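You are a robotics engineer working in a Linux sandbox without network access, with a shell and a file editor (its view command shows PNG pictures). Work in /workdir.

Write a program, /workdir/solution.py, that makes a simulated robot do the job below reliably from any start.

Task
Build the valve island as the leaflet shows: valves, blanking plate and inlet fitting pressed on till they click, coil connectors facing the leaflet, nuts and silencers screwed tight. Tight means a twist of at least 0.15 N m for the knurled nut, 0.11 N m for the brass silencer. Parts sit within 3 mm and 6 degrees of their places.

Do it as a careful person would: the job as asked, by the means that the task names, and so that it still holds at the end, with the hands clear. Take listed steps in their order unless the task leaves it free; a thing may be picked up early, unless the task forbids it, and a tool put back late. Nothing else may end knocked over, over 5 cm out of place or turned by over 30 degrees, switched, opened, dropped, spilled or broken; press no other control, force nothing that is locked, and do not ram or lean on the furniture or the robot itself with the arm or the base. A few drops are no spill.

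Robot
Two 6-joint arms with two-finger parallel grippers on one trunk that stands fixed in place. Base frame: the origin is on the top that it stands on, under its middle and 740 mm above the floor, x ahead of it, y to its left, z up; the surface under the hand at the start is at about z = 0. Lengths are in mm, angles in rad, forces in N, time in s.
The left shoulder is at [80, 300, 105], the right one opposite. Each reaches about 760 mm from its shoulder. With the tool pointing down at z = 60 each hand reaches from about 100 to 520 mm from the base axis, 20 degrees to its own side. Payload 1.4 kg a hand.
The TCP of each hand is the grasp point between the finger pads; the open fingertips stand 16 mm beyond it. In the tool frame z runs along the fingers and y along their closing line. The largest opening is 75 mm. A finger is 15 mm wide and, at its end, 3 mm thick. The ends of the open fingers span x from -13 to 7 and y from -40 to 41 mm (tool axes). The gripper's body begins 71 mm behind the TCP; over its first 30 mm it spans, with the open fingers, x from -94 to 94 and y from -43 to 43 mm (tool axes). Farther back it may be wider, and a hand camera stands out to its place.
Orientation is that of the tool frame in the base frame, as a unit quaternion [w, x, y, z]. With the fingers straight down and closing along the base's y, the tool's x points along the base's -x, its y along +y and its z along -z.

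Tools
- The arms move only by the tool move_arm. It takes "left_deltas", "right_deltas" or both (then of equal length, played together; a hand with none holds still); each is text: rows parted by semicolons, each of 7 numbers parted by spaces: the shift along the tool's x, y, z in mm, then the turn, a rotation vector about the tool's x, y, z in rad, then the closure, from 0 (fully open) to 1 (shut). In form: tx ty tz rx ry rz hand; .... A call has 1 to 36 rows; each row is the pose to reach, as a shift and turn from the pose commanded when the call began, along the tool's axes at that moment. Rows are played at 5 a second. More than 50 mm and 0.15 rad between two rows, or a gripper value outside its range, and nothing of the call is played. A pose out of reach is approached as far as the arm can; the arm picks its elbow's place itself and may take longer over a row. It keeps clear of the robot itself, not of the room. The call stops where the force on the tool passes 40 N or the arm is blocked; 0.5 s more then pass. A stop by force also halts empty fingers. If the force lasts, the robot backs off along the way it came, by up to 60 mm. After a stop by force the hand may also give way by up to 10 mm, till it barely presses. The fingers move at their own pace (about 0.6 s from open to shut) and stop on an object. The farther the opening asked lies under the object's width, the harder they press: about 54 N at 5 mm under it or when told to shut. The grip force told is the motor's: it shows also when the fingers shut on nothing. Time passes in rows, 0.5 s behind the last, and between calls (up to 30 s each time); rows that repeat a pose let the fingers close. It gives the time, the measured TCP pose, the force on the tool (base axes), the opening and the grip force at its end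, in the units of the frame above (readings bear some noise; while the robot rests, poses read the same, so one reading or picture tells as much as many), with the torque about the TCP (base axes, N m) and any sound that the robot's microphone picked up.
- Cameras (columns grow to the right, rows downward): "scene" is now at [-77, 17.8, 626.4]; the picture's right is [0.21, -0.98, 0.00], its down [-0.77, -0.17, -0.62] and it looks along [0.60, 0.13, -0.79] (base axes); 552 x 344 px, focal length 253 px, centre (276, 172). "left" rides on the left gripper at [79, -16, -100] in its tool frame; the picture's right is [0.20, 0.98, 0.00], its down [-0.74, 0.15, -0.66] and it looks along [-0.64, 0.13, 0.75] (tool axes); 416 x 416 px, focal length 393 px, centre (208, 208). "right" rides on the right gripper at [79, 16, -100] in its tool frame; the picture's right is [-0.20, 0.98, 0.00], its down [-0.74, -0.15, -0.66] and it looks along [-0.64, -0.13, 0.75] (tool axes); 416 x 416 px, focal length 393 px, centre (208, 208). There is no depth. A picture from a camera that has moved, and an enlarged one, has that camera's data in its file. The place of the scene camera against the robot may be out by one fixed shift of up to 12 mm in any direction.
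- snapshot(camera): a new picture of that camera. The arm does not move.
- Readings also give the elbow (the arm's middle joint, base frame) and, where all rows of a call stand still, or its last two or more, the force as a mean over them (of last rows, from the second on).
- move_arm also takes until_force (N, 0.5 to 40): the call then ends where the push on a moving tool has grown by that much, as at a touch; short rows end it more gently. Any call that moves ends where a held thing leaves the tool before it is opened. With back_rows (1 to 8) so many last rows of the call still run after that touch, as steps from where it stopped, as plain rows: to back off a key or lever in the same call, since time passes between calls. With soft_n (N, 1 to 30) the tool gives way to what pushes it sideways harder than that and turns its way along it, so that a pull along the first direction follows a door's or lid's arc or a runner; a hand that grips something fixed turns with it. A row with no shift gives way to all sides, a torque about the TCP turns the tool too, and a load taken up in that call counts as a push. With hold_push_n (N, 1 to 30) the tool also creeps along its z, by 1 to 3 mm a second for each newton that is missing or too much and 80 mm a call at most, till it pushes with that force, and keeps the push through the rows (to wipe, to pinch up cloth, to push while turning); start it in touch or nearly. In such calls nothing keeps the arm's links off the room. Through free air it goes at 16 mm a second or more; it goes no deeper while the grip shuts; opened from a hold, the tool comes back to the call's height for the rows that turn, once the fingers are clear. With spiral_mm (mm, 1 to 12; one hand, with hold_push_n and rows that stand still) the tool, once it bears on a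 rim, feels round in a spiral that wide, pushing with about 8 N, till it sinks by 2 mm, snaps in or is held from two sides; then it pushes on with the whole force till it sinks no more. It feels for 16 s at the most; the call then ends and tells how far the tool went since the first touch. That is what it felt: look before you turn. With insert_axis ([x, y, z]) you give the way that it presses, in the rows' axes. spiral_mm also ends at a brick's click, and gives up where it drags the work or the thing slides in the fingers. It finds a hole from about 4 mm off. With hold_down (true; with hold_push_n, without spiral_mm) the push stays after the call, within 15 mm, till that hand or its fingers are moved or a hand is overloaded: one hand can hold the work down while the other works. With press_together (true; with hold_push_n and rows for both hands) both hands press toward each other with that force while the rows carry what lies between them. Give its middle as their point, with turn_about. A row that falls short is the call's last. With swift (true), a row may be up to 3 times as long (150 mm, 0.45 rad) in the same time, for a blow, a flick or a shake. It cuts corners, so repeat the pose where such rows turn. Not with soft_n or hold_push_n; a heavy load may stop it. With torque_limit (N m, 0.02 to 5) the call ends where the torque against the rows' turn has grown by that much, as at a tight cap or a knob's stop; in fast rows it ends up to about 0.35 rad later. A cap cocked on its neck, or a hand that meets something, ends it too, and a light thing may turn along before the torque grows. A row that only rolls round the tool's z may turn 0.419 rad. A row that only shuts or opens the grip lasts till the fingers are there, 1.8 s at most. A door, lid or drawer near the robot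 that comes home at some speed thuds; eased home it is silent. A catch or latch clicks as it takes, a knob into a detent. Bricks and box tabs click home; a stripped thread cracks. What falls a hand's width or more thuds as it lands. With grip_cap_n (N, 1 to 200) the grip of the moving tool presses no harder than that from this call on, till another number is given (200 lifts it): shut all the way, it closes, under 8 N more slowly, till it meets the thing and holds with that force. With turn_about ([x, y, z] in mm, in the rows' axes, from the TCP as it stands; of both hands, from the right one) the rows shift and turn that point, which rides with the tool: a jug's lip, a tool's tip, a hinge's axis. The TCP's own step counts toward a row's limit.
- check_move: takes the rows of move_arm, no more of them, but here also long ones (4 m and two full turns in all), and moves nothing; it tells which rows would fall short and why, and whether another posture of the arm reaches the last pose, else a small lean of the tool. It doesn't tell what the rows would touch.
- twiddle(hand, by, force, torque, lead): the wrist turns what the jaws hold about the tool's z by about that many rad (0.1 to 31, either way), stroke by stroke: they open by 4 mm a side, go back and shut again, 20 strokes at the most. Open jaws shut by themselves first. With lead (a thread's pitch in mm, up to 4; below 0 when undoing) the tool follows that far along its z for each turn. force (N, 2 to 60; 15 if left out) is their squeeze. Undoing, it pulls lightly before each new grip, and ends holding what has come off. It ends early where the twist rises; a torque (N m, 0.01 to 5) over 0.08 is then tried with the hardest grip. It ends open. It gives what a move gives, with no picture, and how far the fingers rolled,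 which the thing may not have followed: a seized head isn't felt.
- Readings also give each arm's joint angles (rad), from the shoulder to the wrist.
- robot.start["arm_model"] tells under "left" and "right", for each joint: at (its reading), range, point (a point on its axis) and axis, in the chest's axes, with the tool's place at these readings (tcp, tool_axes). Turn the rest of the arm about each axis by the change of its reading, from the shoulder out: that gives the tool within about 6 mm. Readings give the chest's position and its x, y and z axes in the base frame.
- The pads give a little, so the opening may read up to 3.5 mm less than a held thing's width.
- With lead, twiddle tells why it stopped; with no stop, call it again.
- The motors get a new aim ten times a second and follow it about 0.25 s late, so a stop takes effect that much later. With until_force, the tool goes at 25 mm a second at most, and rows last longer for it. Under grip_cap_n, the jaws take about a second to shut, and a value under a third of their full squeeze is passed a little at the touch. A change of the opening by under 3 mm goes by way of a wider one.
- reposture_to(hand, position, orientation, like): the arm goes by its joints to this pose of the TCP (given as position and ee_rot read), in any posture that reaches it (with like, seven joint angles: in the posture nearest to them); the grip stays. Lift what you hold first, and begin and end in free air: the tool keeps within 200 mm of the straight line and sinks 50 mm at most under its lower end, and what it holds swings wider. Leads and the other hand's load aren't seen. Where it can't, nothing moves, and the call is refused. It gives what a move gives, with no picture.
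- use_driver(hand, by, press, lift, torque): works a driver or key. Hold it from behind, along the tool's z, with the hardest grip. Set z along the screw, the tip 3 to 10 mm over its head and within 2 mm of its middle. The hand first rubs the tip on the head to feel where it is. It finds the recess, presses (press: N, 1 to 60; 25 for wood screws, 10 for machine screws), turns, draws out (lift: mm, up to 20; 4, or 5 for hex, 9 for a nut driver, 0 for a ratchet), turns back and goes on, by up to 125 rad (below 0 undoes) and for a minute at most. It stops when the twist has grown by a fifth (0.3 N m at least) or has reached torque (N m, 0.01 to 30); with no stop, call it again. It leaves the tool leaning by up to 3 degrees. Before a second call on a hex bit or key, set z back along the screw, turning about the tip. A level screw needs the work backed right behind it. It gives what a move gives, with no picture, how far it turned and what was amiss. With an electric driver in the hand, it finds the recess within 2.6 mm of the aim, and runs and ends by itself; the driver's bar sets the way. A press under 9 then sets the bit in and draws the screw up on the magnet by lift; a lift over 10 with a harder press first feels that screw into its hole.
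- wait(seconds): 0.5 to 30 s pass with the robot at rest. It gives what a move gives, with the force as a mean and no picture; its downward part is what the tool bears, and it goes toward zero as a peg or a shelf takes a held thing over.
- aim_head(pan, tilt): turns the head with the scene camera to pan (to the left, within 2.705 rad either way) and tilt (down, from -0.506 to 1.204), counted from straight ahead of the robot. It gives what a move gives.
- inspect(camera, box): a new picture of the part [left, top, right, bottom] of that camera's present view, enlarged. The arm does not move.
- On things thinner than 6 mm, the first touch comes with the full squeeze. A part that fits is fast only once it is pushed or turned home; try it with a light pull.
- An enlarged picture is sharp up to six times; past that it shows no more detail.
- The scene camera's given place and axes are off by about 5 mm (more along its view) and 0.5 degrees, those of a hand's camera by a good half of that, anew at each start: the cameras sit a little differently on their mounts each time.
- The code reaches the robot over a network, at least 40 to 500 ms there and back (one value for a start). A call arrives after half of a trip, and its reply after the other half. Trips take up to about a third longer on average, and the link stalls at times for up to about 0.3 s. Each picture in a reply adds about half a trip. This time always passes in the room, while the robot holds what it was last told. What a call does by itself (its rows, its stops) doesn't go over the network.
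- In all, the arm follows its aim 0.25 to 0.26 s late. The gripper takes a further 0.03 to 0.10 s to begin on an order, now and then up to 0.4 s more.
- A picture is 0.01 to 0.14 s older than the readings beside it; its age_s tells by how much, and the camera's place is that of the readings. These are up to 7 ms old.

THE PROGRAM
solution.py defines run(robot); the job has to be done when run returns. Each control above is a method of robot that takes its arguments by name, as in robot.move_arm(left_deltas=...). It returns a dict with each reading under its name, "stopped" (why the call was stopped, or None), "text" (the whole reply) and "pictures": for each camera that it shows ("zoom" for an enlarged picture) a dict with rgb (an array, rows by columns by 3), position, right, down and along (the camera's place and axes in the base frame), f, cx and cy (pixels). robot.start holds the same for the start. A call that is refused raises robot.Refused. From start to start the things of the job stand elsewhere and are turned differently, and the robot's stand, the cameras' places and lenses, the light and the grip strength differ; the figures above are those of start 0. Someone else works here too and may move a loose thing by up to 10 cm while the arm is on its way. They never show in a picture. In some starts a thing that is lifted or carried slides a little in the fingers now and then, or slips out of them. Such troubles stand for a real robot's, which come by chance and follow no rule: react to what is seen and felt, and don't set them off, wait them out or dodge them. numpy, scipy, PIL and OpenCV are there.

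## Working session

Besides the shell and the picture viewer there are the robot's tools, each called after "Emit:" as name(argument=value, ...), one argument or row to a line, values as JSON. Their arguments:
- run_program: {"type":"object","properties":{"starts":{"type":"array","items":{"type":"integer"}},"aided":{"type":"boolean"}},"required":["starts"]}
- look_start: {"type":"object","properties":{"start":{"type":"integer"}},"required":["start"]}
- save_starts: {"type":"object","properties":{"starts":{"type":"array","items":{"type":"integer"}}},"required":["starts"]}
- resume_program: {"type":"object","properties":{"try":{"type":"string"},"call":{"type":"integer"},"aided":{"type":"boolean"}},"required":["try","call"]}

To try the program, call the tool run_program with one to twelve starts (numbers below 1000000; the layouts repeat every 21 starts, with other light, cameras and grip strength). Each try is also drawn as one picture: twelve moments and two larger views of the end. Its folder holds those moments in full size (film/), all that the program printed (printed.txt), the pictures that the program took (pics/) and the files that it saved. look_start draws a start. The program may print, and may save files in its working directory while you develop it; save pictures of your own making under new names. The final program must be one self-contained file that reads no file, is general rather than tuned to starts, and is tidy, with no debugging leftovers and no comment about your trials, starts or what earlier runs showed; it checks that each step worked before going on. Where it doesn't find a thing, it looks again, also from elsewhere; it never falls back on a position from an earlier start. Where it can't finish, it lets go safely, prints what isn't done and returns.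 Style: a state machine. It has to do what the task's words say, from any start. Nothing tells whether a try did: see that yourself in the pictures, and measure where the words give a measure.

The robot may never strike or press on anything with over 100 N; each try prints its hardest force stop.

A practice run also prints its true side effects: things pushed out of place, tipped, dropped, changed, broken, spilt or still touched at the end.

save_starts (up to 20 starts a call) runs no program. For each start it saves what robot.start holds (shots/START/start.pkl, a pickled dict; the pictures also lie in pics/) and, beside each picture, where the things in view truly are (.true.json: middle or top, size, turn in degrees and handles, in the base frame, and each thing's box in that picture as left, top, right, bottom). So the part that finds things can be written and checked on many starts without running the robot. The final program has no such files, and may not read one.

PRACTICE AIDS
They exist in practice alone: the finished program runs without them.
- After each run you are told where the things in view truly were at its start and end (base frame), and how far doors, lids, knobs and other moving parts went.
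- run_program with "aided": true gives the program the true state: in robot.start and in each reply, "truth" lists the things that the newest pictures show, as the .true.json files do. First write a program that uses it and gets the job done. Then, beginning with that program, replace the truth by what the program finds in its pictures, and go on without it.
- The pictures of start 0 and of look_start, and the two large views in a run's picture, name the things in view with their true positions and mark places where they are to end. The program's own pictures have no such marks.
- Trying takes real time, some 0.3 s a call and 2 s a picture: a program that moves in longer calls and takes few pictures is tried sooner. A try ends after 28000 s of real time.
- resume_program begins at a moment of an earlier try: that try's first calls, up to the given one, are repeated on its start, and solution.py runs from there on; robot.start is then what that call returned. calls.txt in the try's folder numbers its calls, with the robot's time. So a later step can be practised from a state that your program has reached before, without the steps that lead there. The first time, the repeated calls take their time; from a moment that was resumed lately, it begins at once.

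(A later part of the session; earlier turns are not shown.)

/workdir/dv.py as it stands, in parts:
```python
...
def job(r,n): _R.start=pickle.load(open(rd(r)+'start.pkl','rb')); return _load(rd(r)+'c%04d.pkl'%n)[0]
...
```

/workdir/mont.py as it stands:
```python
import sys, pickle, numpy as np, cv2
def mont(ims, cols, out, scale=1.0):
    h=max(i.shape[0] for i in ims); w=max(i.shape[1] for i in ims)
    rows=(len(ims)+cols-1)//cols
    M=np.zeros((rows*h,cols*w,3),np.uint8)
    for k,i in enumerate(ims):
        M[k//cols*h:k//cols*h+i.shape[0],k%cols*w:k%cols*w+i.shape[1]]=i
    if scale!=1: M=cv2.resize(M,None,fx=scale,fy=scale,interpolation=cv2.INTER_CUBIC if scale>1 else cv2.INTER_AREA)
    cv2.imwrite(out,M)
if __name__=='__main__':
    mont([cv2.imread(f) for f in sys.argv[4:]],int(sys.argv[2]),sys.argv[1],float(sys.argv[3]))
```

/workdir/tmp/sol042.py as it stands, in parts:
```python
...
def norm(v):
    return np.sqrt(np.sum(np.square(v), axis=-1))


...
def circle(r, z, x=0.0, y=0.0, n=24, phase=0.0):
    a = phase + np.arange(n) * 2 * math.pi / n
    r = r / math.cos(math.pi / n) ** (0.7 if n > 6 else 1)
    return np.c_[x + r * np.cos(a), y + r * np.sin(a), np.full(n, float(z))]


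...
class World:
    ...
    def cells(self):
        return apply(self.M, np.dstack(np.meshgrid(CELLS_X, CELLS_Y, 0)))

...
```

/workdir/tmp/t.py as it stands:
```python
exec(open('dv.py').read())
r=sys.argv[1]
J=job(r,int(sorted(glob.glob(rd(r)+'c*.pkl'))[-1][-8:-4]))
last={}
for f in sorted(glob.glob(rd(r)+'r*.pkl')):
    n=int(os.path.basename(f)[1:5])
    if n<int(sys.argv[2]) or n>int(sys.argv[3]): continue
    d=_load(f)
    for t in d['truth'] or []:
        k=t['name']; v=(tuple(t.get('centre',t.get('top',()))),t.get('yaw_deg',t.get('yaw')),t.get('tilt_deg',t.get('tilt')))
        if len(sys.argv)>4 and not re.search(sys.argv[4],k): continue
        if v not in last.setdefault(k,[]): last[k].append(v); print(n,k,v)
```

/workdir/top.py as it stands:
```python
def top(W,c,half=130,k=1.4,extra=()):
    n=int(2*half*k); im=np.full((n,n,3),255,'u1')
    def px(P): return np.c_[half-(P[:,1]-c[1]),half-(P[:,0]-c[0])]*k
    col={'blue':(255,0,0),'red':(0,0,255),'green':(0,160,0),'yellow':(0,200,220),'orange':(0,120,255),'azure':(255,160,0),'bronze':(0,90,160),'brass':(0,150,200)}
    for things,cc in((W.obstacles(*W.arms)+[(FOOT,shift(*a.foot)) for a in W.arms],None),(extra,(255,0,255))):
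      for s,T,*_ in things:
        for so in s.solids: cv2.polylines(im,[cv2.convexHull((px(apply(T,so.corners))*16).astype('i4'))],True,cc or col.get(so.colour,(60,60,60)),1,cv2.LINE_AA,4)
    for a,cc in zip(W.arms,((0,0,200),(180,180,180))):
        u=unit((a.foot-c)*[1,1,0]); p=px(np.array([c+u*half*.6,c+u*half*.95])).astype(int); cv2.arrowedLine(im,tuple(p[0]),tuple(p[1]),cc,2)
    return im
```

```bash
cd /workdir; for d in runs/0[34]*_start*; do grep -h "^errors" $d/log.txt 2>/dev/null | tr -d '[]' | awk -v s=${d##*start} '{print s, NR, $5}'; done | sort -n -u -k1,1 -k2,2 | awk '{print $3}' | sort -n | tr '\n' ' '; echo; cat dall; ./lf 042_start140 1470 1700 '^(settled|load |island|sight|swaying|stroke )' | cut -c1-260 | grep -v "CHOOSE" | head -40
```

```text
-6.1 -5.9 -4.5 -4.2 -4.1 -4.0 -4.0 -3.9 -3.7 -3.6 -3.2 -2.6 -2.4 -2.4 -2.4 -2.3 -2.1 -2.0 -1.9 -1.6 -1.6 -1.5 -1.5 -1.5 -1.5 -1.5 -1.5 -1.5 -1.5 -1.5 -1.5 -1.4 -1.4 -1.4 -1.4 -1.4 -1.4 -0.9 -0.5 -0.4 -0.1 0.2 0.2 0.2 0.3 0.4 0.4 0.8 0.8 1.0 1.1 1.1 1.3 1.4 1.5 1.5 1.8 2.0 2.0 2.2 2.2 2.3 2.4 2.4 2.4 2.5 2.6 2.6 2.9 2.9 3.1 3.2 4.0 4.6 4.7 5.2 
#!/bin/bash
cd /workdir; printf "%s\n" ${@:-$(seq 0 19)} | xargs -P2 -I{} bash -c "timeout ${TO:-100} ./py dry.py {} 2>&1 | tail -n 4 || echo {} timeout" | sort -n | cut -c1-330
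 1483 t2242 VERIFY nut on the green valve;island 0.86 512 [-0.5 0.2 0.5 -0.2 0 0];seated 0.94 0.89 253 [-0.1 -0.3 0.4 0.6 -0.1 -7.6]
 1485 t2242 EXAMINE nut on the yellow valve;examine nut ((0.85 [1.2 0 0.1 0.0 0 0.1]))
 1488 t2248 FETCH nut on the yellow valve;fetch left nut tilt -20.00 width 22 40 9.00 True;locate 0.93 [-2.0 2.6 5.5 -0.9 0.3 -2.5];load 0.89 [-2.1 0.4 0.9 0 -1.1 -0.1] 21.60
 1513 t2277 INSERT nut on the yellow valve;sight 0.85 297 [-0.5 -2.9 -0.8 0.1 0.3 -0.2];load 0.87 [-0.3 0.0 0.4 0.1 -0.1 -0.1] 21.60;island 0.87 314 [0.6 2.4 0.7 0 -0.2 0.2];settled False [-0.8 -0.3 0.7 0.7 0.5 -0.1];load 0.86 [-0.1 0.0 0.1 0 -0.1 -0.1] 21.60;
 1540 t2310 SEAT nut on the yellow valve;first stroke 187.50 9.46
 1545 t2320 VERIFY coil on the yellow valve;island 1.00 135 [-1.5 -2.0 0.4 0.1 -0.2 0.1];seated 0.74 0.81 289 [-0.1 0.1 0.5 0.0 0.0 -0.2]
 1547 t2320 VERIFY nut on the yellow valve;island 0.99 135 [-1.6 -1.9 0.5 0.1 -0.1 0.1];seated 0.16 0.27 246 [0.0 0 1.2 0 0.0 -67.6];sight 0.78 465 [-0.7 -0.3 0.2 0.1 -0.4 0.1];island 0.77 461 [0.0 0.1 -0.9 0.0 0.2 0.0];seated 0.21 0.31 243 [0 0.1 -3.1 -0.3 0.
 1564 t2336 RECOVER nut on the yellow valve
 1565 t2339 EXAMINE nut on the yellow valve;examine nut ();sight 0.80 532 [-1.5 1.7 -0.4 -0.3 -0.2 -0.1];sight 0.90 334 [0.7 0.5 0.6 -0.3 0.1 -0.4];sight 0.85 439 [0.7 -2.5 0 0.7 0.3 -0.1];stray nut 130 (0.54 [274.6 254.4 80.8] 112.71);sight 0.78 730 [-0.4 -1.
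 1590 t2382 SEARCH nut on the yellow valve
 1658 t2436 PEER nut on the yellow valve;peer (nut) [360.7 283.6 40.0] [-10.0 10.0 40.0];sight 0.77 573 [-1.7 0 -0.7 0.4 -0.9 0.5];sight 0.75 595 [-0.6 -1.0 -0.2 0.2 -0.2 0.2];sight 0.83 594 [0.5 -0.9 -0.8 0 0.0 -0.3];stray nut 130 (0.70 [327.8 236.3 69.6] 113
 1682 t2483 PEER nut on the yellow valve
 1682 t2483 PUSH nut on the yellow valve;locate 0.83 [0.6 0.3 0.3 0.1 0.0 0.2];TROUBLE the nut lies the other way up
 1687 t2508 RECOVER nut on the yellow valve
 1689 t2511 EXAMINE nut on the yellow valve;examine nut ();sight 0.78 652 [0.6 1.3 0.4 -0.2 0.2 0.0];sight 0.81 527 [0.9 1.0 0.4 -0.4 0.1 -0.3];sight 0.82 455 [1.9 -0.5 -0.9 0.2 0.9 0];stray nut 130 (0.49 [339.8 321.4 54.0] 78.67);sight 0.80 733 [-0.5 -0.8 -0.
```

```bash
cd /workdir; ./raw 042_start140 1513 1546 | cut -c1-130 | grep -v "^#15[123][0-9] 2 t" | tail -32; grep -hE "^(stray|peer|TROUBLE|way up)" runs/042_start140/log.txt | tail -22 | cut -c1-120; ./py tmp/t.py 042_start140 1480 2100 nut | tail -8; cd runs/042_start140; python3 ../../mont.py ../../tmp/a.png 5 0.8 $(ls o153*_load.jpg | tail -1) o1546_island.jpg o1548_island.jpg $(ls o168*_stray*.jpg o168*locate.jpg o1692* o170*stray*)
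```

```text
#1515 31 t 2285.4 F (0.8 -0.3 -0.5) M (-0.01 0.02 -0.01) w 21.6 49.5 (311.8 217.1 155.7)
#1516 5 t 2287.0 F (0.0 -0.4 -0.2) M (-0.08 0.05 0.01) w 21.6 50.0 (310.2 219.6 136.9)
sight 0.85 297 [-0.5 -2.9 -0.8 0.1 0.3 -0.2]
load 0.87 [-0.3 0.0 0.4 0.1 -0.1 -0.1] 21.6
island 0.87 314 [0.6 2.4 0.7 -0.0 -0.2 0.2]
#1520 4 t 2289.8 F (0.7 -0.1 -0.3) M (-0.02 0.02 -0.02) w 21.6 49.9 (310.2 221.1 135.3)
#1521 4 t 2291.2 F (0.1 1.1 0.0) M (-0.01 0.01 -0.02) w 21.6 50.0 (310.0 223.1 132.4)
settled False [-0.8 -0.3 0.7 0.7 0.5 -0.1]
load 0.86 [-0.1 0.0 0.1 -0.0 -0.1 -0.1] 21.6
island 0.86 322 [0.2 1.2 0.7 -0.1 -0.1 -0.0]
#1534 4 t 2303.8 F (0.8 -0.4 1.5) M (0.05 -0.01 -0.01) w 21.6 49.8 (309.9 222.9 131.7)
settled True [-0.3 -0.1 1.0 0.5 0.3 -0.2]
#1540 5 t 2310.7 F (-1.1 0.0 -0.2) M (0.03 0.02 -0.01) w 21.6 50.0 (310.8 222.9 123.0)
dipped 2.46 [-0.9 -0.0 7.5 0.6 0.4 -0.0]
== 1540 t2310 SEAT nut on the coil on the yellow valve | cpu 141 MB 226
#1541 4 t 2312.1 F (0.1 1.0 0.0) M (-0.06 0.02 0.0) w 21.6 50.0 (310.5 222.5 122.9)
#1542 2 t 2313.2 F (0.0 1.0 -0.4) M (-0.03 -0.01 -0.06) w 21.8 30.9 (310.5 222.5 123.0)
#1543 15 t 2316.9 F (1.5 -0.1 0.4) M (-0.01 0.0 0.01) w 21.8 31.3 (314.2 235.7 125.2)
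first stroke 187.5 9.46
#1544 3 t 2318.3 F (0.0 0.0 -0.5) M (-0.01 -0.02 0.02) w 40.9 0.1 (314.4 234.7 125.3)
#1545 6 t 2320.2 F (1.3 -0.2 0.2) M (0.0 0.0 0.01) w 40.9 0.1 (314.5 235.1 154.5)
== 1545 t2320 CHOOSE nut on the coil on the yellow valve | cpu 141 MB 226
== 1545 t2320 VERIFY coil on the yellow valve | cpu 141 MB 226
island 1.0 135 [-1.5 -2.0 0.4 0.1 -0.2 0.1]
seated 0.74 0.81 289 [-0.1 0.1 0.5 0.0 0.0 -0.2]
== 1547 t2320 CHOOSE coil on the yellow valve | cpu 142 MB 226
== 1547 t2320 VERIFY nut on the coil on the yellow valve | cpu 142 MB 226
island 0.99 135 [-1.6 -1.9 0.5 0.1 -0.1 0.1]
seated 0.16 0.27 246 [0.0 -0.0 1.2 -0.0 0.0 -67.6]
stray nut 130 (0.40 [823.1 80.7 11.7] 29.65)
stray nut 25 (0.42 [797.9 71.3 13.1] 31.12)
peer (nut) [82.6 -326.6 0.0] [620.0 240.0 0.0]
stray nut 130 (0.33 [-61.1 -316.5 15.8] 145.64)
TROUBLE no clear way for the left arm
peer (nut) [367.8 276.6 40.0] [-10.0 20.0 40.0]
stray nut 130 (0.61 [308.9 288.2 81.3] 93.05)
stray nut 25 (0.34 [311.7 289.1 78.7] 61.11)
peer (nut) [262.5 183.9 40.0] [130.0 10.0 40.0]
stray nut 130 (0.44 [242.7 220.1 49.4] 101.48)
stray nut 25 (0.08 [245.9 213.7 44.5] 82.46)
peer (nut) [459.0 369.3 40.0] [-140.0 20.0 40.0]
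stray nut 130 (0.63 [407.8 318.5 102.4] 4.77)
stray nut 25 None
peer (nut) [105.7 338.2 0.0] [130.0 -210.0 0.0]
peer (nut) [502.3 256.5 0.0] [-90.0 130.0 0.0]
stray nut 130 None
peer (nut) [301.3 650.9 0.0] [-230.0 -290.0 0.0]
peer (nut) [71.2 231.9 0.0] [230.0 -160.0 0.0]
peer (nut) [140.3 444.6 0.0] [30.0 -260.0 0.0]
stray nut 130 (0.37 [52.7 517.4 10.4] 47.92)
stray nut 25 (0.08 [42.7 517.6 6.6] 95.53)
1484 knurled nut ((408.0, 325.0, 104.0), 123.0, 0)
1484 knurled nut ((344.0, 260.0, 104.0), -179.0, 0)
1488 knurled nut ((255.0, -97.0, 8.0), 95.0, 0)
1513 knurled nut ((256.0, -97.0, 30.0), 95.0, 0)
1517 knurled nut ((309.0, 221.0, 126.0), -115.0, 2)
1532 knurled nut ((311.0, 227.0, 121.0), -115.0, 1)
1546 knurled nut ((327.0, 242.0, 72.0), -165.0, 121)
1546 knurled nut ((344.0, 260.0, 104.0), -179.0, 1)ls: cannot access 'o1692*': No such file or directory
```

View /workdir/tmp/a.png

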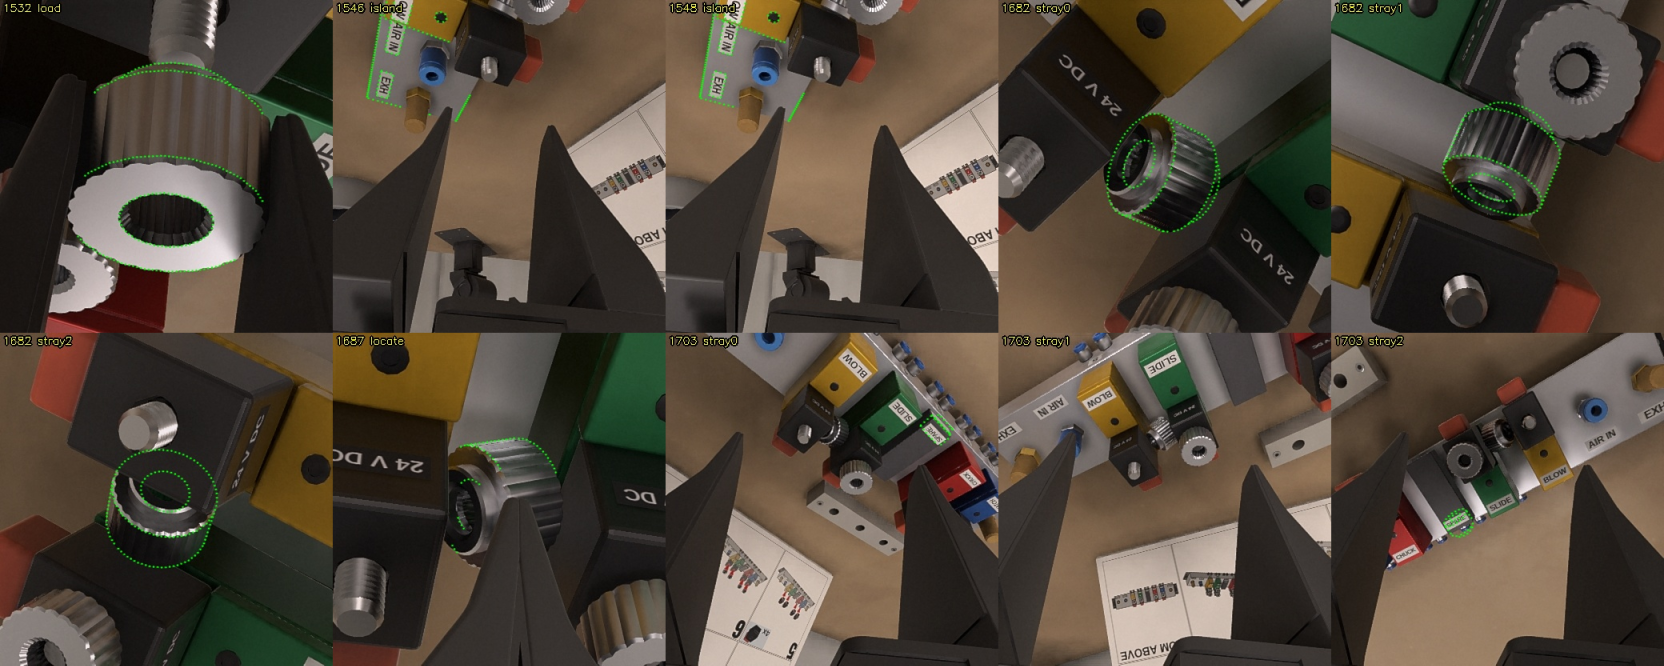

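```bash
cd /workdir; cat > nuts.py <<'E'
import glob,re,sys
for kind in ('nut','silencer'):
  rows=[]
  for d in sorted(sum((glob.glob('runs/%s_start*'%r) for r in sys.argv[1:]),[])):
    try: L=open(d+'/log.txt').read().split('\n')
    except: continue
    for i,l in enumerate(L):
        if l.startswith('==') and ' SEAT '+kind in l:
            dip=[x for x in L[i-6:i] if x.startswith('dipped')]
            fs=[x for x in L[i:i+14] if x.startswith('first stroke')]
            if not fs or not dip: continue
            j=next((k for k in range(i,min(i+60,len(L))) if L[k].startswith('==') and 'VERIFY '+kind in L[k]),None)
            se=next((x for x in L[j:j+30] if x.startswith('seated')),'') if j else ''
            v=re.findall(r'-?\d+\.?\d*',se)
            rows.append((float(fs[0].split()[3]),d[5:].replace('start',''),l.split()[1],len(dip),dip[-1].split()[1],fs[0].split()[2],v[0] if v else '',v[5] if v else ''))
  rows.sort(); print(kind,len(rows),'height after: ',' '.join('%.1f'%r[0] for r in rows[::max(1,len(rows)//25)]))
  print(' dips',' '.join(sorted((r[4] for r in rows),key=float)[::max(1,len(rows)//25)]))
  print(' standing',' '.join(sorted((r[7] for r in rows if r[7]),key=float)[::max(1,len(rows)//25)]))
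  for r in rows[-9 if kind=='nut' else -3:]: print('  ',*r)
E
python3 nuts.py 039 040 041 042
```

```text
nut 64 height after:  4.1 6.2 6.7 6.9 6.9 7.0 7.1 7.2 7.2 7.3 7.3 7.3 7.4 7.4 7.5 7.6 7.7 7.7 7.8 7.9 8.0 8.0 8.2 8.3 8.4 8.6 8.9 9.1 9.2 9.5 9.6 10.2
 dips 0.71 0.95 1.23 1.36 1.46 1.58 1.62 1.71 1.81 1.87 1.99 2.11 2.19 2.29 2.37 2.46 2.58 2.72 2.78 2.79 2.80 2.87 2.94 2.97 3.07 3.21 3.34 3.39 3.41 3.44 3.58 3.88
 standing -3.6 -1.3 -1.0 -0.5 0.1 0.2 0.6 0.8 1.2 1.5 1.9 2.7 4.3 5.0 6.3 6.6 6.9 7.0 7.0 7.0 7.1 7.3 7.4 7.4 7.7 7.9 7.9 8.0 8.2 8.4 8.4 8.7
   9.15 042_132 1326 1 1.32 165.00 0.49 13.5
   9.23 039_13 1282 1 2.80 157.50 0.78 0.8
   9.33 039_9 1438 1 1.36 90.00 0.88 -1.2
   9.46 042_140 1540 1 2.46 187.50 0.16 1.2
   9.56 039_8 1353 1 0.95 120.00 0.79 1.2
   9.64 040_94 790 1 1.67 30.00 0.91 7.9
   9.91 039_4 965 1 2.29 150.00 0.80 -0.5
   10.19 042_137 965 1 1.62 45.00 0.87 7.9
   12.32 039_9 1304 2 0.71 82.50 0.72 0.7
silencer 42 height after:  2.7 2.7 2.9 3.2 3.2 3.3 3.4 3.6 3.6 3.7 3.7 3.8 3.9 4.0 4.1 4.1 4.1 4.1 4.1 4.2 4.2 4.2 4.2 4.3 4.4 4.5 4.5 4.5 4.6 4.7 4.8 4.8 4.8 4.9 5.0 5.0 5.1 5.2 5.2 5.6 6.1 7.5
 dips 2.58 2.75 2.87 3.02 3.28 3.59 3.67 3.75 3.75 3.79 3.88 3.88 4.00 4.05 4.07 4.11 4.17 4.20 4.24 4.27 4.35 4.36 4.37 4.42 4.45 4.48 4.52 4.54 4.59 4.65 4.69 4.70 4.73 4.75 4.79 4.86 4.93 4.99 5.10 5.10 5.30 6.17
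 standing -6.6 -0.8 -0.5 -0.4 -0.4 -0.3 -0.2 -0.2 -0.2 -0.0 -0.0 0.1 0.2 0.2 3.4 3.8 3.8 3.9 4.0 4.0 4.1 4.2 4.3 4.3 4.3 4.3 4.3 4.4 4.5 4.5 4.5 4.5 4.5 4.6 4.6 4.6 4.6 4.8 4.9 4.9 5.2 5.4
   5.59 042_144 433 1 2.75 180.00 0.92 4.9
   6.09 040_66 165 1 3.88 45.00 0.97 5.2
   7.47 039_4 232 1 2.87 180.00 0.89 0.2
```

```bash
cd /workdir; python3 nuts.py 040 041 042 | head -3; grep -h "^way up" runs/042_start140/log.txt | tail -5; ./lf 042_start142 625 1200 '^(settled|load |island|sight|swaying|stroke )' | cut -c1-230 | grep -v "CHOOSE" | grep -vE "SEAT|VERIFY|INSERT" | head -40;  ./py tmp/t.py 042_start142 600 2100 coil | head -12
```

```text
nut 40 height after:  4.1 6.1 6.9 7.0 7.1 7.1 7.1 7.2 7.2 7.2 7.3 7.3 7.3 7.3 7.3 7.4 7.4 7.4 7.4 7.6 7.6 7.7 7.7 7.8 7.8 7.8 7.9 7.9 8.0 8.3 8.4 8.5 8.6 8.9 8.9 8.9 9.2 9.5 9.6 10.2
 dips 0.97 1.23 1.32 1.37 1.46 1.58 1.62 1.62 1.67 1.72 1.81 1.84 1.87 1.99 2.09 2.11 2.12 2.21 2.36 2.37 2.41 2.46 2.68 2.78 2.78 2.79 2.86 2.87 2.91 2.97 2.97 2.99 3.07 3.13 3.40 3.41 3.43 3.44 3.58 3.99
 standing -3.6 1.2 4.6 6.2 6.3 6.6 6.6 6.6 6.9 6.9 7.0 7.0 7.0 7.0 7.0 7.1 7.1 7.1 7.3 7.3 7.4 7.4 7.4 7.6 7.7 7.8 7.9 7.9 7.9 7.9 8.0 8.2 8.2 8.2 8.4 8.4 8.4 8.6 8.7 13.5
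way up 0.00 0.12
way up 0.00 0.13
way up 0.00 0.07
way up 0.36 0.05
way up 0.00 0.39
 643 t1211 EXAMINE coil on the blue valve;examine coil ((0.85 [-2.1 1.7 -0.3 0 -0.1 0.7]))
 646 t1218 FETCH coil on the blue valve;fetch left coil tilt -9.91 width 24 42 9.00 True;locate 0.13 [-8.7 12.3 9.5 0.0 0 -0.1];TROUBLE the coil is not where it was
 652 t1232 RECOVER coil on the blue valve
 654 t1237 EXAMINE coil on the blue valve;examine coil ((0.52 [28.7 -81.0 0.2 -0.1 0.1 -4.7]));sight 1.00 35 [3.3 -0.5 -0.4 -0.1 0.6 -0.3];sight 0.00 0 [-1.3 2.2 0.0 0 0 6.0];sight 0.95 42 [0.6 2.7 1.3 0.0 0.4 -0.6];stray coil 130
 667 t1264 EXAMINE coil on the blue valve;examine coil ((0.78 [-2.0 0.8 -0.2 0 0 1.2]) (0.74 [56.1 -50.4 -0.2 0 0.0 57.8]));sight 0.00 0 [-6.5 2.1 0.0 0 0 6.0];sight 0.00 0 [-2.2 2.4 0.0 0 0.0 6.0];sight 0.97 32 [-1.4 2.1 0.8 -0.1
 693 t1364 CALIBRATE coil on the blue valve;swaying 8.98;finger fit (0.68 0.68);fingers [-5.1 2.8 -3.3 0 0 0.0];finger fit (0.91 0.91);fingers [0.4 0.8 -0.1 0.0 0 0];sight 0.82 712 [3.3 -8.0 -6.7 -3.9 -1.0 0.6];sight 0.81 732 [0.7
 716 t1404 PEER coil on the blue valve
 719 t1418 FETCH coil on the blue valve;fetch left coil tilt 19.99 width 24 42 6.41 True;  !720 left hand would fall short: row 13, 14, 15, 16, 17, 18 (row 13: the arm would meet the robot'
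 720 t1418 FETCH coil on the blue valve;fetch right coil tilt 01 width 24 42 9.00 False;  !721 right hand would fall short: row 10, 11, 12, 13, 14, 15, 16, 17 (row 10: the arm would meet t
 721 t1418 FETCH coil on the blue valve;fetch right coil tilt -29.99 width 24 42 9.00 False;locate 0.92 [-3.4 5.4 2.0 -0.2 0 -0.8];load 0.90 [-1.2 -0.4 0.4 0.7 0.4 0.4] 23.20
 735 t1449 SET_DOWN coil on the blue valve;load 0.84 [0.6 0.2 -0.5 0.1 1.1 -0.2] 23.20;set down [-1.8 -0.7 1.6 -0.2 0.5 0.2]
 744 t1471 EXAMINE coil on the blue valve;examine coil ((0.88 [0.2 0 -0.4 0 0.0 -0.4]));sight 0.91 64 [2.5 -2.1 2.2 0.4 -0.2 -0.4];sight 1.00 26 [3.2 -0.6 2.0 0.5 -0.2 -0.2];sight 0.88 85 [1.2 -0.4 3.1 -0.1 -0.7 -0.5];stray coil 1
 759 t1512 FETCH coil on the blue valve;fetch left coil tilt -9.64 width 24 42 9.00 True;locate 0.86 [3.3 -1.2 1.9 0.1 0.1 0.2];locate 0.88 [0.4 -0.3 0 0 -0.3 -0.1];load 0.82 [0.1 0.1 -0.1 -0.2 0.2 -0.1] 23.20
 792 t1564 EXAMINE coil on the red valve;examine coil ((0.73 [0.0 1.7 -0.1 0 0.1 0.9]));sight 0.00 0 [-1.4 -1.0 0.0 0 0 6.0];sight 0.00 0 [-1.9 1.7 0.0 0.0 0.0 6.0];sight 0.00 0 [-0.4 0.8 0.0 0.0 0.0 6.0];stray coil 130 (0.49 [23.
 817 t1626 FETCH coil on the red valve;fetch left coil tilt -20.10 width 24 42 9.00 True;locate 0.79 [-2.8 -0.7 2.2 -0.2 -1.0 0.4];load 0.87 [0.4 -0.1 -0.6 0.1 0.1 -0.4] 23.20
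 854 t1698 EXAMINE coil on the green valve;examine coil ((0.83 [-3.5 -11.0 0.1 0.1 0.1 -0.8]));sight 0.00 0 [-2.7 2.3 0.0 0 0.0 6.0];sight 0.00 0 [-2.1 2.0 0.0 0 0.0 6.0];sight 0.00 0 [-0.8 0.9 0.0 0 0.0 6.0];stray coil 130 (0.57 
 879 t1767 FETCH coil on the green valve;fetch left coil tilt 0.01 width 24 42 9.00 True;  !880 left hand would fall short: row 11, 12, 13, 14, 15, 16, 17, 18, 19, 20 (row 11: the arm would
 880 t1767 FETCH coil on the green valve;fetch left coil tilt -19.99 width 24 42 9.00 True;  !881 left hand would fall short: row 9, 10, 11, 12, 13, 14, 15, 16, 17, 18, 19, 20 (row 9: the arm
 881 t1767 FETCH coil on the green valve;fetch left coil tilt 20.01 width 24 42 9.00 False;  !882 left hand would fall short: row 11, 12, 13, 14, 15, 16, 17, 18, 19 (row 11: the arm would mee
 882 t1767 FETCH coil on the green valve;fetch left coil tilt 01 width 24 42 9.00 False;  !883 left hand would fall short: row 8, 9, 10, 11, 12, 13, 14, 15, 16, 17 (row 8: the arm would me
 883 t1767 FETCH coil on the green valve;fetch left coil tilt -20.01 width 24 42 9.00 False;  !884 left hand would fall short: row 9, 10, 11, 12, 13, 14, 15, 16, 17, 18, 19 (row 9: the arm wou
 884 t1767 FETCH coil on the green valve;fetch left coil tilt -9.99 width 24 42 9.00 True;  !885 left hand would fall short: row 10, 11, 12, 13, 14, 15, 16, 17, 18, 19, 20 (row 10: the arm w
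 885 t1767 FETCH coil on the green valve;fetch left coil tilt -40.01 width 24 42 9.00 False;  !886 left hand would fall short: row 15, 16, 17, 18, 19, 20 (row 15: the arm would meet the robot'
 886 t1767 FETCH coil on the green valve;fetch left coil tilt -19.99 width 24 42 9.00 True;  !887 left hand would fall short: row 10, 11, 12, 13, 14, 15, 16, 17, 18, 19, 20 (row 10: the arm w
 887 t1767 FETCH coil on the green valve;fetch left coil tilt 40.01 width 24 42 6.24 False;  !888 left hand would fall short: row 16, 17, 19, 20 (row 16: the arm would meet the robot's body; 
 890 t1795 FETCH coil on the green valve;fetch right coil tilt 0.01 width 24 42 9.00 False;  !891 right hand would fall short: row 15 (row 15: the arm would meet the robot's body; short by 4.
 891 t1795 FETCH coil on the green valve;fetch right coil tilt -10.01 width 24 42 9.00 False;  !892 right hand would fall short: row 13, 14, 16, 17 (row 13: the arm would meet the robot's body;
 892 t1795 FETCH coil on the green valve;fetch right coil tilt 20.01 width 24 42 9.00 False;  !893 right hand would fall short: row 15 (row 15: the arm would meet the robot's body; short by 5.
 893 t1795 FETCH coil on the green valve;fetch right coil tilt -19.99 width 24 42 9.00 False;  !894 right hand would fall short: row 19 (row 19: the arm would meet the robot's body; short by 5.
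 894 t1795 FETCH coil on the green valve;fetch left coil tilt -10.01 width 24 42 9.00 False;  !895 left hand would fall short: row 11, 12, 13, 14, 15, 16, 17, 18, 19, 20, 21 (row 11: the arm w
 895 t1795 FETCH coil on the green valve;fetch right coil tilt 9.99 width 24 42 9.00 False;  !896 right hand would fall short: row 13, 14, 15, 16, 17 (row 13: the arm would meet the robot's b
 896 t1795 FETCH coil on the green valve;fetch left coil tilt 9.99 width 24 42 9.00 False;  !897 left hand would fall short: row 12, 13, 14, 15, 16, 17, 18, 19, 20, 21 (row 12: the arm would
 897 t1795 FETCH coil on the green valve;fetch left coil tilt 10.01 width 24 42 9.00 False;  !898 left hand would fall short: row 13, 14, 15, 16, 17, 18, 19, 20, 21, 22 (row 13: the arm would
 898 t1795 FETCH coil on the green valve;fetch left coil tilt -30.01 width 24 42 9.00 False;  !899 left hand would fall short: row 17, 18, 20, 21 (row 17: the arm would meet the robot's body; 
 899 t1795 FETCH coil on the green valve;fetch left coil tilt -10.01 width 24 42 9.00 False;  !900 left hand would fall short: row 11, 12, 13, 14, 15, 16, 17, 18, 19, 20, 21 (row 11: the arm w
 900 t1795 FETCH coil on the green valve;fetch left coil tilt -30.01 width 24 42 9.00 False;  !901 left hand would fall short: row 12, 13, 14, 15, 16, 17, 18, 19, 20, 21 (row 12: the arm would
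 901 t1795 FETCH coil on the green valve;fetch right coil tilt -30.01 width 24 42 9.00 False;  !902 right hand would fall short: row 18 (row 18: the arm would meet the robot's body; short by 6.
 902 t1795 FETCH coil on the green valve;fetch left coil tilt -50.01 width 24 42 9.00 False;  !903 left hand would fall short: row 17, 18, 20, 21 (row 17: the arm would meet the robot's body; 
 903 t1795 FETCH coil on the green valve;fetch right coil tilt 40.01 width 24 42 6.24 False;locate 0.83 [-2.9 6.0 2.1 0.3 0.2 1.0];load 0.74 [1.3 0.1 0.3 0.9 1.2 -0.5] 23.20
 915 t1832 SET_DOWN coil on the green valve;load 0.73 [0.2 -0.1 0 0 0.3 0.2] 23.20;set down [-5.1 1.2 -1.3 0.0 1.6 0.2]
601 solenoid coil ((43.0, 132.0, 14.0), 72.0, 0)
601 solenoid coil ((149.0, 335.0, 14.0), -105.0, 0)
601 solenoid coil ((125.0, 4.0, 14.0), 126.0, 0)
652 solenoid coil ((68.0, 54.0, 14.0), 68.0, 0)
670 solenoid coil ((47.0, -126.0, 14.0), -80.0, 0)
735 solenoid coil ((68.0, 55.0, 37.0), 67.0, 0)
739 solenoid coil ((209.0, 44.0, 28.0), -120.0, 1)
747 solenoid coil ((212.0, 42.0, 14.0), -121.0, 0)
773 solenoid coil ((213.0, 41.0, 39.0), -121.0, 0)
777 solenoid coil ((372.0, 356.0, 130.0), -134.0, 1)
782 solenoid coil ((374.0, 352.0, 126.0), -135.0, 1)
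791 solenoid coil ((374.0, 353.0, 82.0), -134.0, 0)
```

```bash
cd /workdir; grep -nE "^(peer|TROUBLE|== .*SEARCH)" runs/042_start142/log.txt | cut -d: -f2 | cut -c1-50 | sed 's/peer (coil)//; s/\] \[.*/]/' | tr '\n' ';' | cut -c1-2500; cat > tmp/q.py <<'E'
exec(open("dv.py").read()); exec(open("top.py").read())
import glob,os
cs=sorted(int(os.path.basename(f)[1:5]) for f in glob.glob('runs/042_start142/c*.pkl'))
print(cs[:16])
ims=[]
for n in (cs[3],cs[4],cs[6]):
    J=job('042_start142',n); W=J.world
    P=W.cells(); d=norm((P-[149,335,0])[...,:2]); i=np.unravel_index(d.argmin(),d.shape)
    print(n,np.round(W.likely[i[0]-2:i[0]+3,i[1]-2:i[1]+3],1).tolist())
    im=cv2.resize((W.likely.clip(0,3)*85).astype('u1'),None,fx=4,fy=4,interpolation=0); im=cv2.cvtColor(im,8); cv2.circle(im,(int(i[1]*4),int(i[0]*4)),10,(0,0,255),1); ims.append(im)
cv2.imwrite('tmp/a.png',np.hstack(ims))
E
./py tmp/q.py
```

```text
== 63 t100 SEARCH  | cpu 27 MB 111; [109.2 353.7 0.0]; [172.4 488.2 0.0]; [67.0 240.4 0.0]; [292.2 651.1 0.0]; [561.8 312.4 0.0]; [710.6 192.6 0.0]; [89.7 -318.1 0.0]; [342.1 516.9 0.0]; [413.5 234.3 0.0]; [525.9 517.4 0.0];TROUBLE the yellow has slipped out;TROUBLE the coil is not where it was;== 974 t1939 SEARCH coil on the yellow valve | cpu; [180.3 170.0 40.0]; [89.7 -304.0 0.0]; [279.1 269.3 40.0]; [74.0 289.9 0.0]; [370.8 361.4 40.0]; [130.3 389.1 0.0]; [710.6 192.6 0.0]; [125.3 -410.0 0.0]; [427.6 248.4 0.0]; [365.1 -168.9 0.0]; [285.2 615.8 0.0]; [186.6 488.2 0.0]; [61.2 -219.2 0.0];TROUBLE no clear way for the left arm;== 1171 t2356 SEARCH coil on the yellow valve | cp; [187.4 177.1 40.0]; [82.6 -311.1 0.0]; [272.0 276.3 40.0]; [74.0 289.9 0.0]; [370.8 361.4 40.0]; [123.2 382.0 0.0]; [710.6 192.6 0.0]; [125.3 -410.0 0.0]; [61.2 -219.2 0.0]; [427.6 248.4 0.0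]; [299.3 629.9 0.0]; [186.6 488.2 0.0]; [484.0 305.2 0.0]; [405.9 425.2 40.0]; [173.3 162.9 40.0]; [386.3 -147.7 0.0]; [482.4 913.3 0.0]; [67.0 240.4 0.0]; [257.9 262.1 40.0]; [61.5 -332.4 0.0];TROUBLE no coil is to be found;== 1457 t2995 SEARCH coil on the yellow valve | cp; [180.3 170.0 40.0]; [89.7 -304.0 0.0];TROUBLE no clear way for the left arm;== 1570 t3205 SEARCH coil on the yellow valve | cp;
[0, 8, 10, 41, 63, 97, 102, 105, 108, 111, 114, 117, 120, 123, 126, 129]
41 [[1.0, 1.0, 1.0, 1.0, 1.0], [1.0, 1.0, 1.0, 1.0, 1.0], [1.0, 1.0, 1.0, 1.0, 0.0], [1.0, 1.0, 1.0, 0.0, 0.0], [1.0, 1.0, 0.0, 0.0, 0.0]]
63 [[1.0, 1.0, 1.0, 1.0, 1.0], [1.0, 1.0, 1.0, 1.0, 1.0], [1.0, 1.0, 1.0, 1.0, 0.0], [1.0, 1.0, 1.0, 0.0, 0.0], [0.0, 3.0, 0.0, 0.0, 0.0]]
102 [[0.0, 0.0, 0.0, 0.0, 0.0], [0.0, 0.0, 0.0, 0.0, 0.0], [0.0, 0.0, 0.0, 0.0, 0.0], [0.0, 0.0, 0.0, 0.0, 0.0], [0.0, 0.0, 0.0, 0.0, 0.0]]
```

```bash
cd /workdir/runs/042_start142; grep -E "^(peer|== )" log.txt | grep -B1 -E "109.2 353|130.3 389|74.0 289" | grep == | cut -c1-12 | tr '\n' ' '; ls o00[6-9]*peer* o10[0-9][0-9]*peer* | tr '\n' ' '; python3 ../../mont.py ../../tmp/a.png 4 1 $(ls o00[6-9]*peer* | head -3) $(ls o10[0-9][0-9]*peer* | head -5)
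```

```text
== 97 t160 P == 1091 t215 == 1106 t218 == 1282 t256 o1056_peer.jpg o1069_peer.jpg o1081_peer.jpg o1094_peer.jpg o1097_peer.jpg ls: cannot access 'o00[6-9]*peer*': No such file or directory
ls: cannot access 'o00[6-9]*peer*': No such file or directory
```

View /workdir/tmp/a.png

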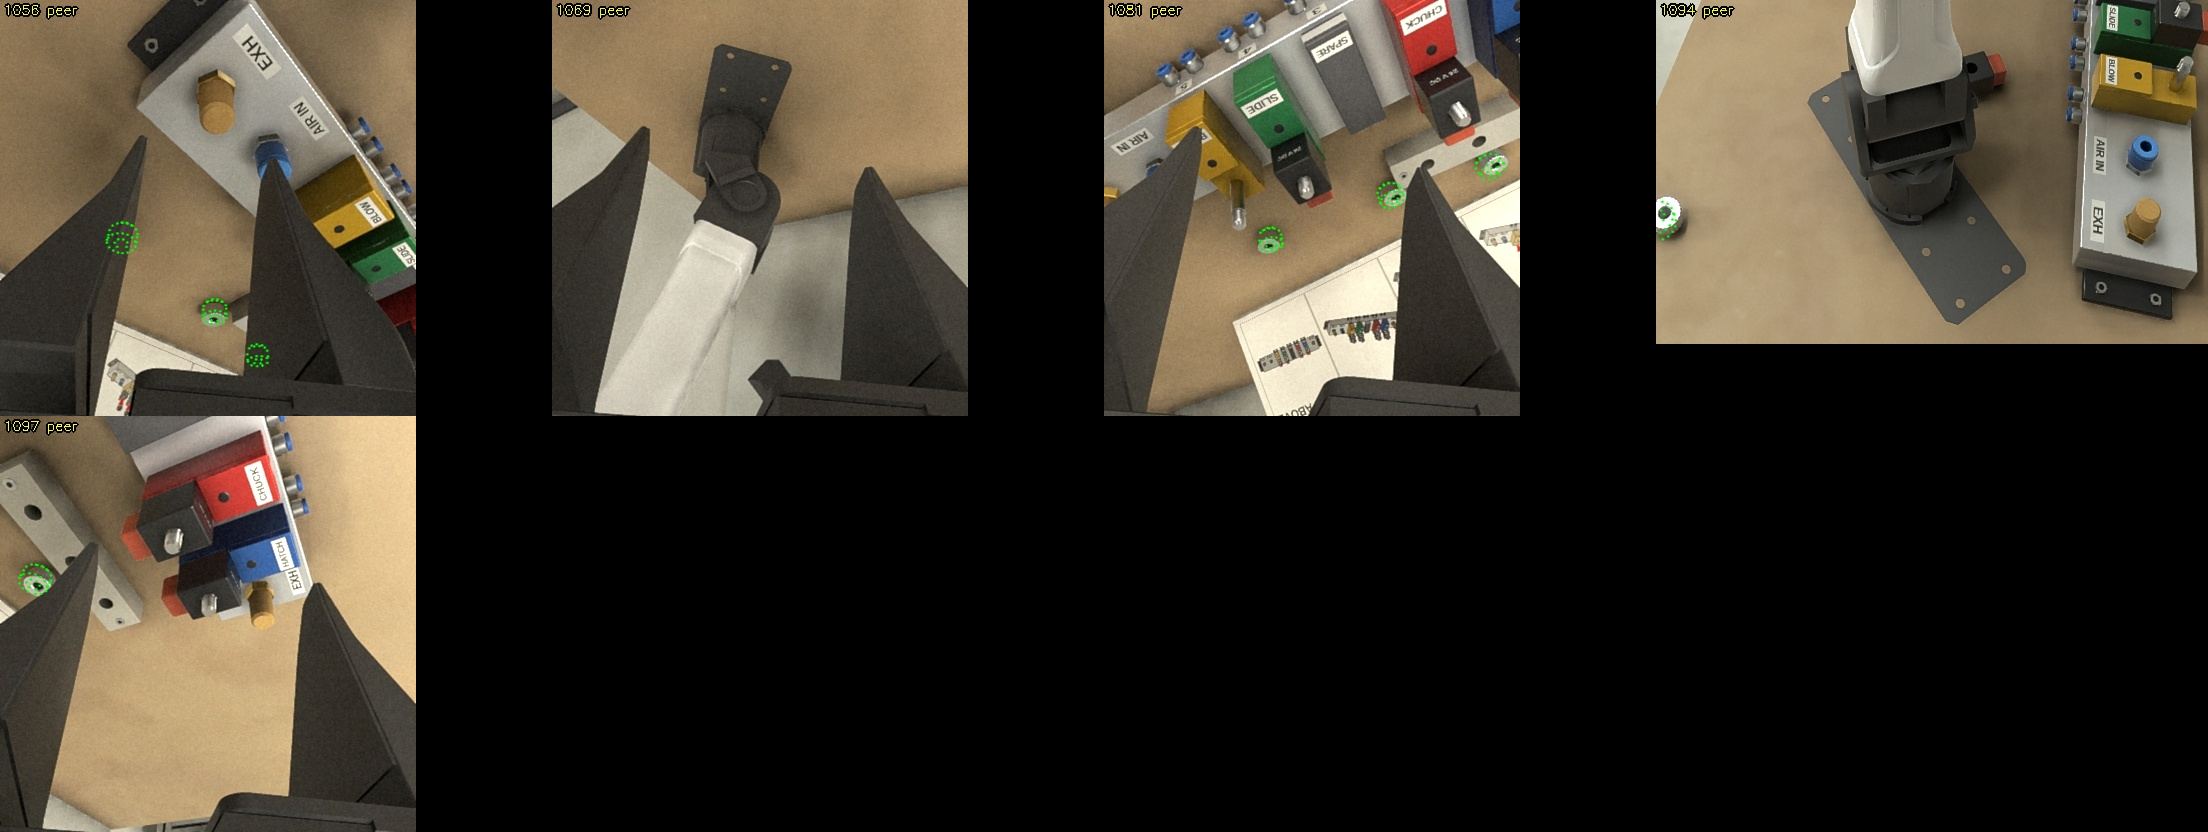

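```bash
cd /workdir/runs/042_start142; ls o010* o110* o111* o128*| tr '\n' ' '; python3 ../../mont.py ../../tmp/a.png 4 1 $(ls o010[0-2]* o110[6-9]* o1110* o128[3-5]*); ../../raw 042_start142 97 102 2>/dev/null| cut -c1-150; cd /workdir; ./raw 042_start142 97 102 | cut -c1-150;
```

```text
o0102_peer.jpg o0105_peer.jpg o0108_peer.jpg o1100_sight.jpg o1103_sight.jpg o1106_sight.jpg o1106_stray0.jpg o1106_stray1.jpg o1106_stray2.jpg o1109_peer.jpg o1112_peer.jpg o1115_sight.jpg o1118_sight.jpg o1282_sight.jpg o1282_stray0.jpg o1282_stray1.jpg o1282_stray2.jpg o1285_peer.jpg o1288_peer.jpg #99 10 t 166.4 F (0.2 -1.4 -1.4) M (0.04 0.0 0.02) w 75.0 0.0 (137.4 543.9 141.7)
#100 aim_head 1 t 169.9 F (0.0 -0.6 0.0) M (0.03 0.01 0.03) w 75.0 0.1 (137.3 544.2 141.8)
== 102 t169 PEER  | cpu 48 MB 111
peer (coil) [172.4 488.2 0.0] [-70.0 -210.0 0.0]
#99 10 t 166.4 F (0.2 -1.4 -1.4) M (0.04 0.0 0.02) w 75.0 0.0 (137.4 543.9 141.7)
#100 aim_head 1 t 169.9 F (0.0 -0.6 0.0) M (0.03 0.01 0.03) w 75.0 0.1 (137.3 544.2 141.8)
== 102 t169 PEER  | cpu 48 MB 111
peer (coil) [172.4 488.2 0.0] [-70.0 -210.0 0.0]ls: cannot access 'o1110*': No such file or directory
```

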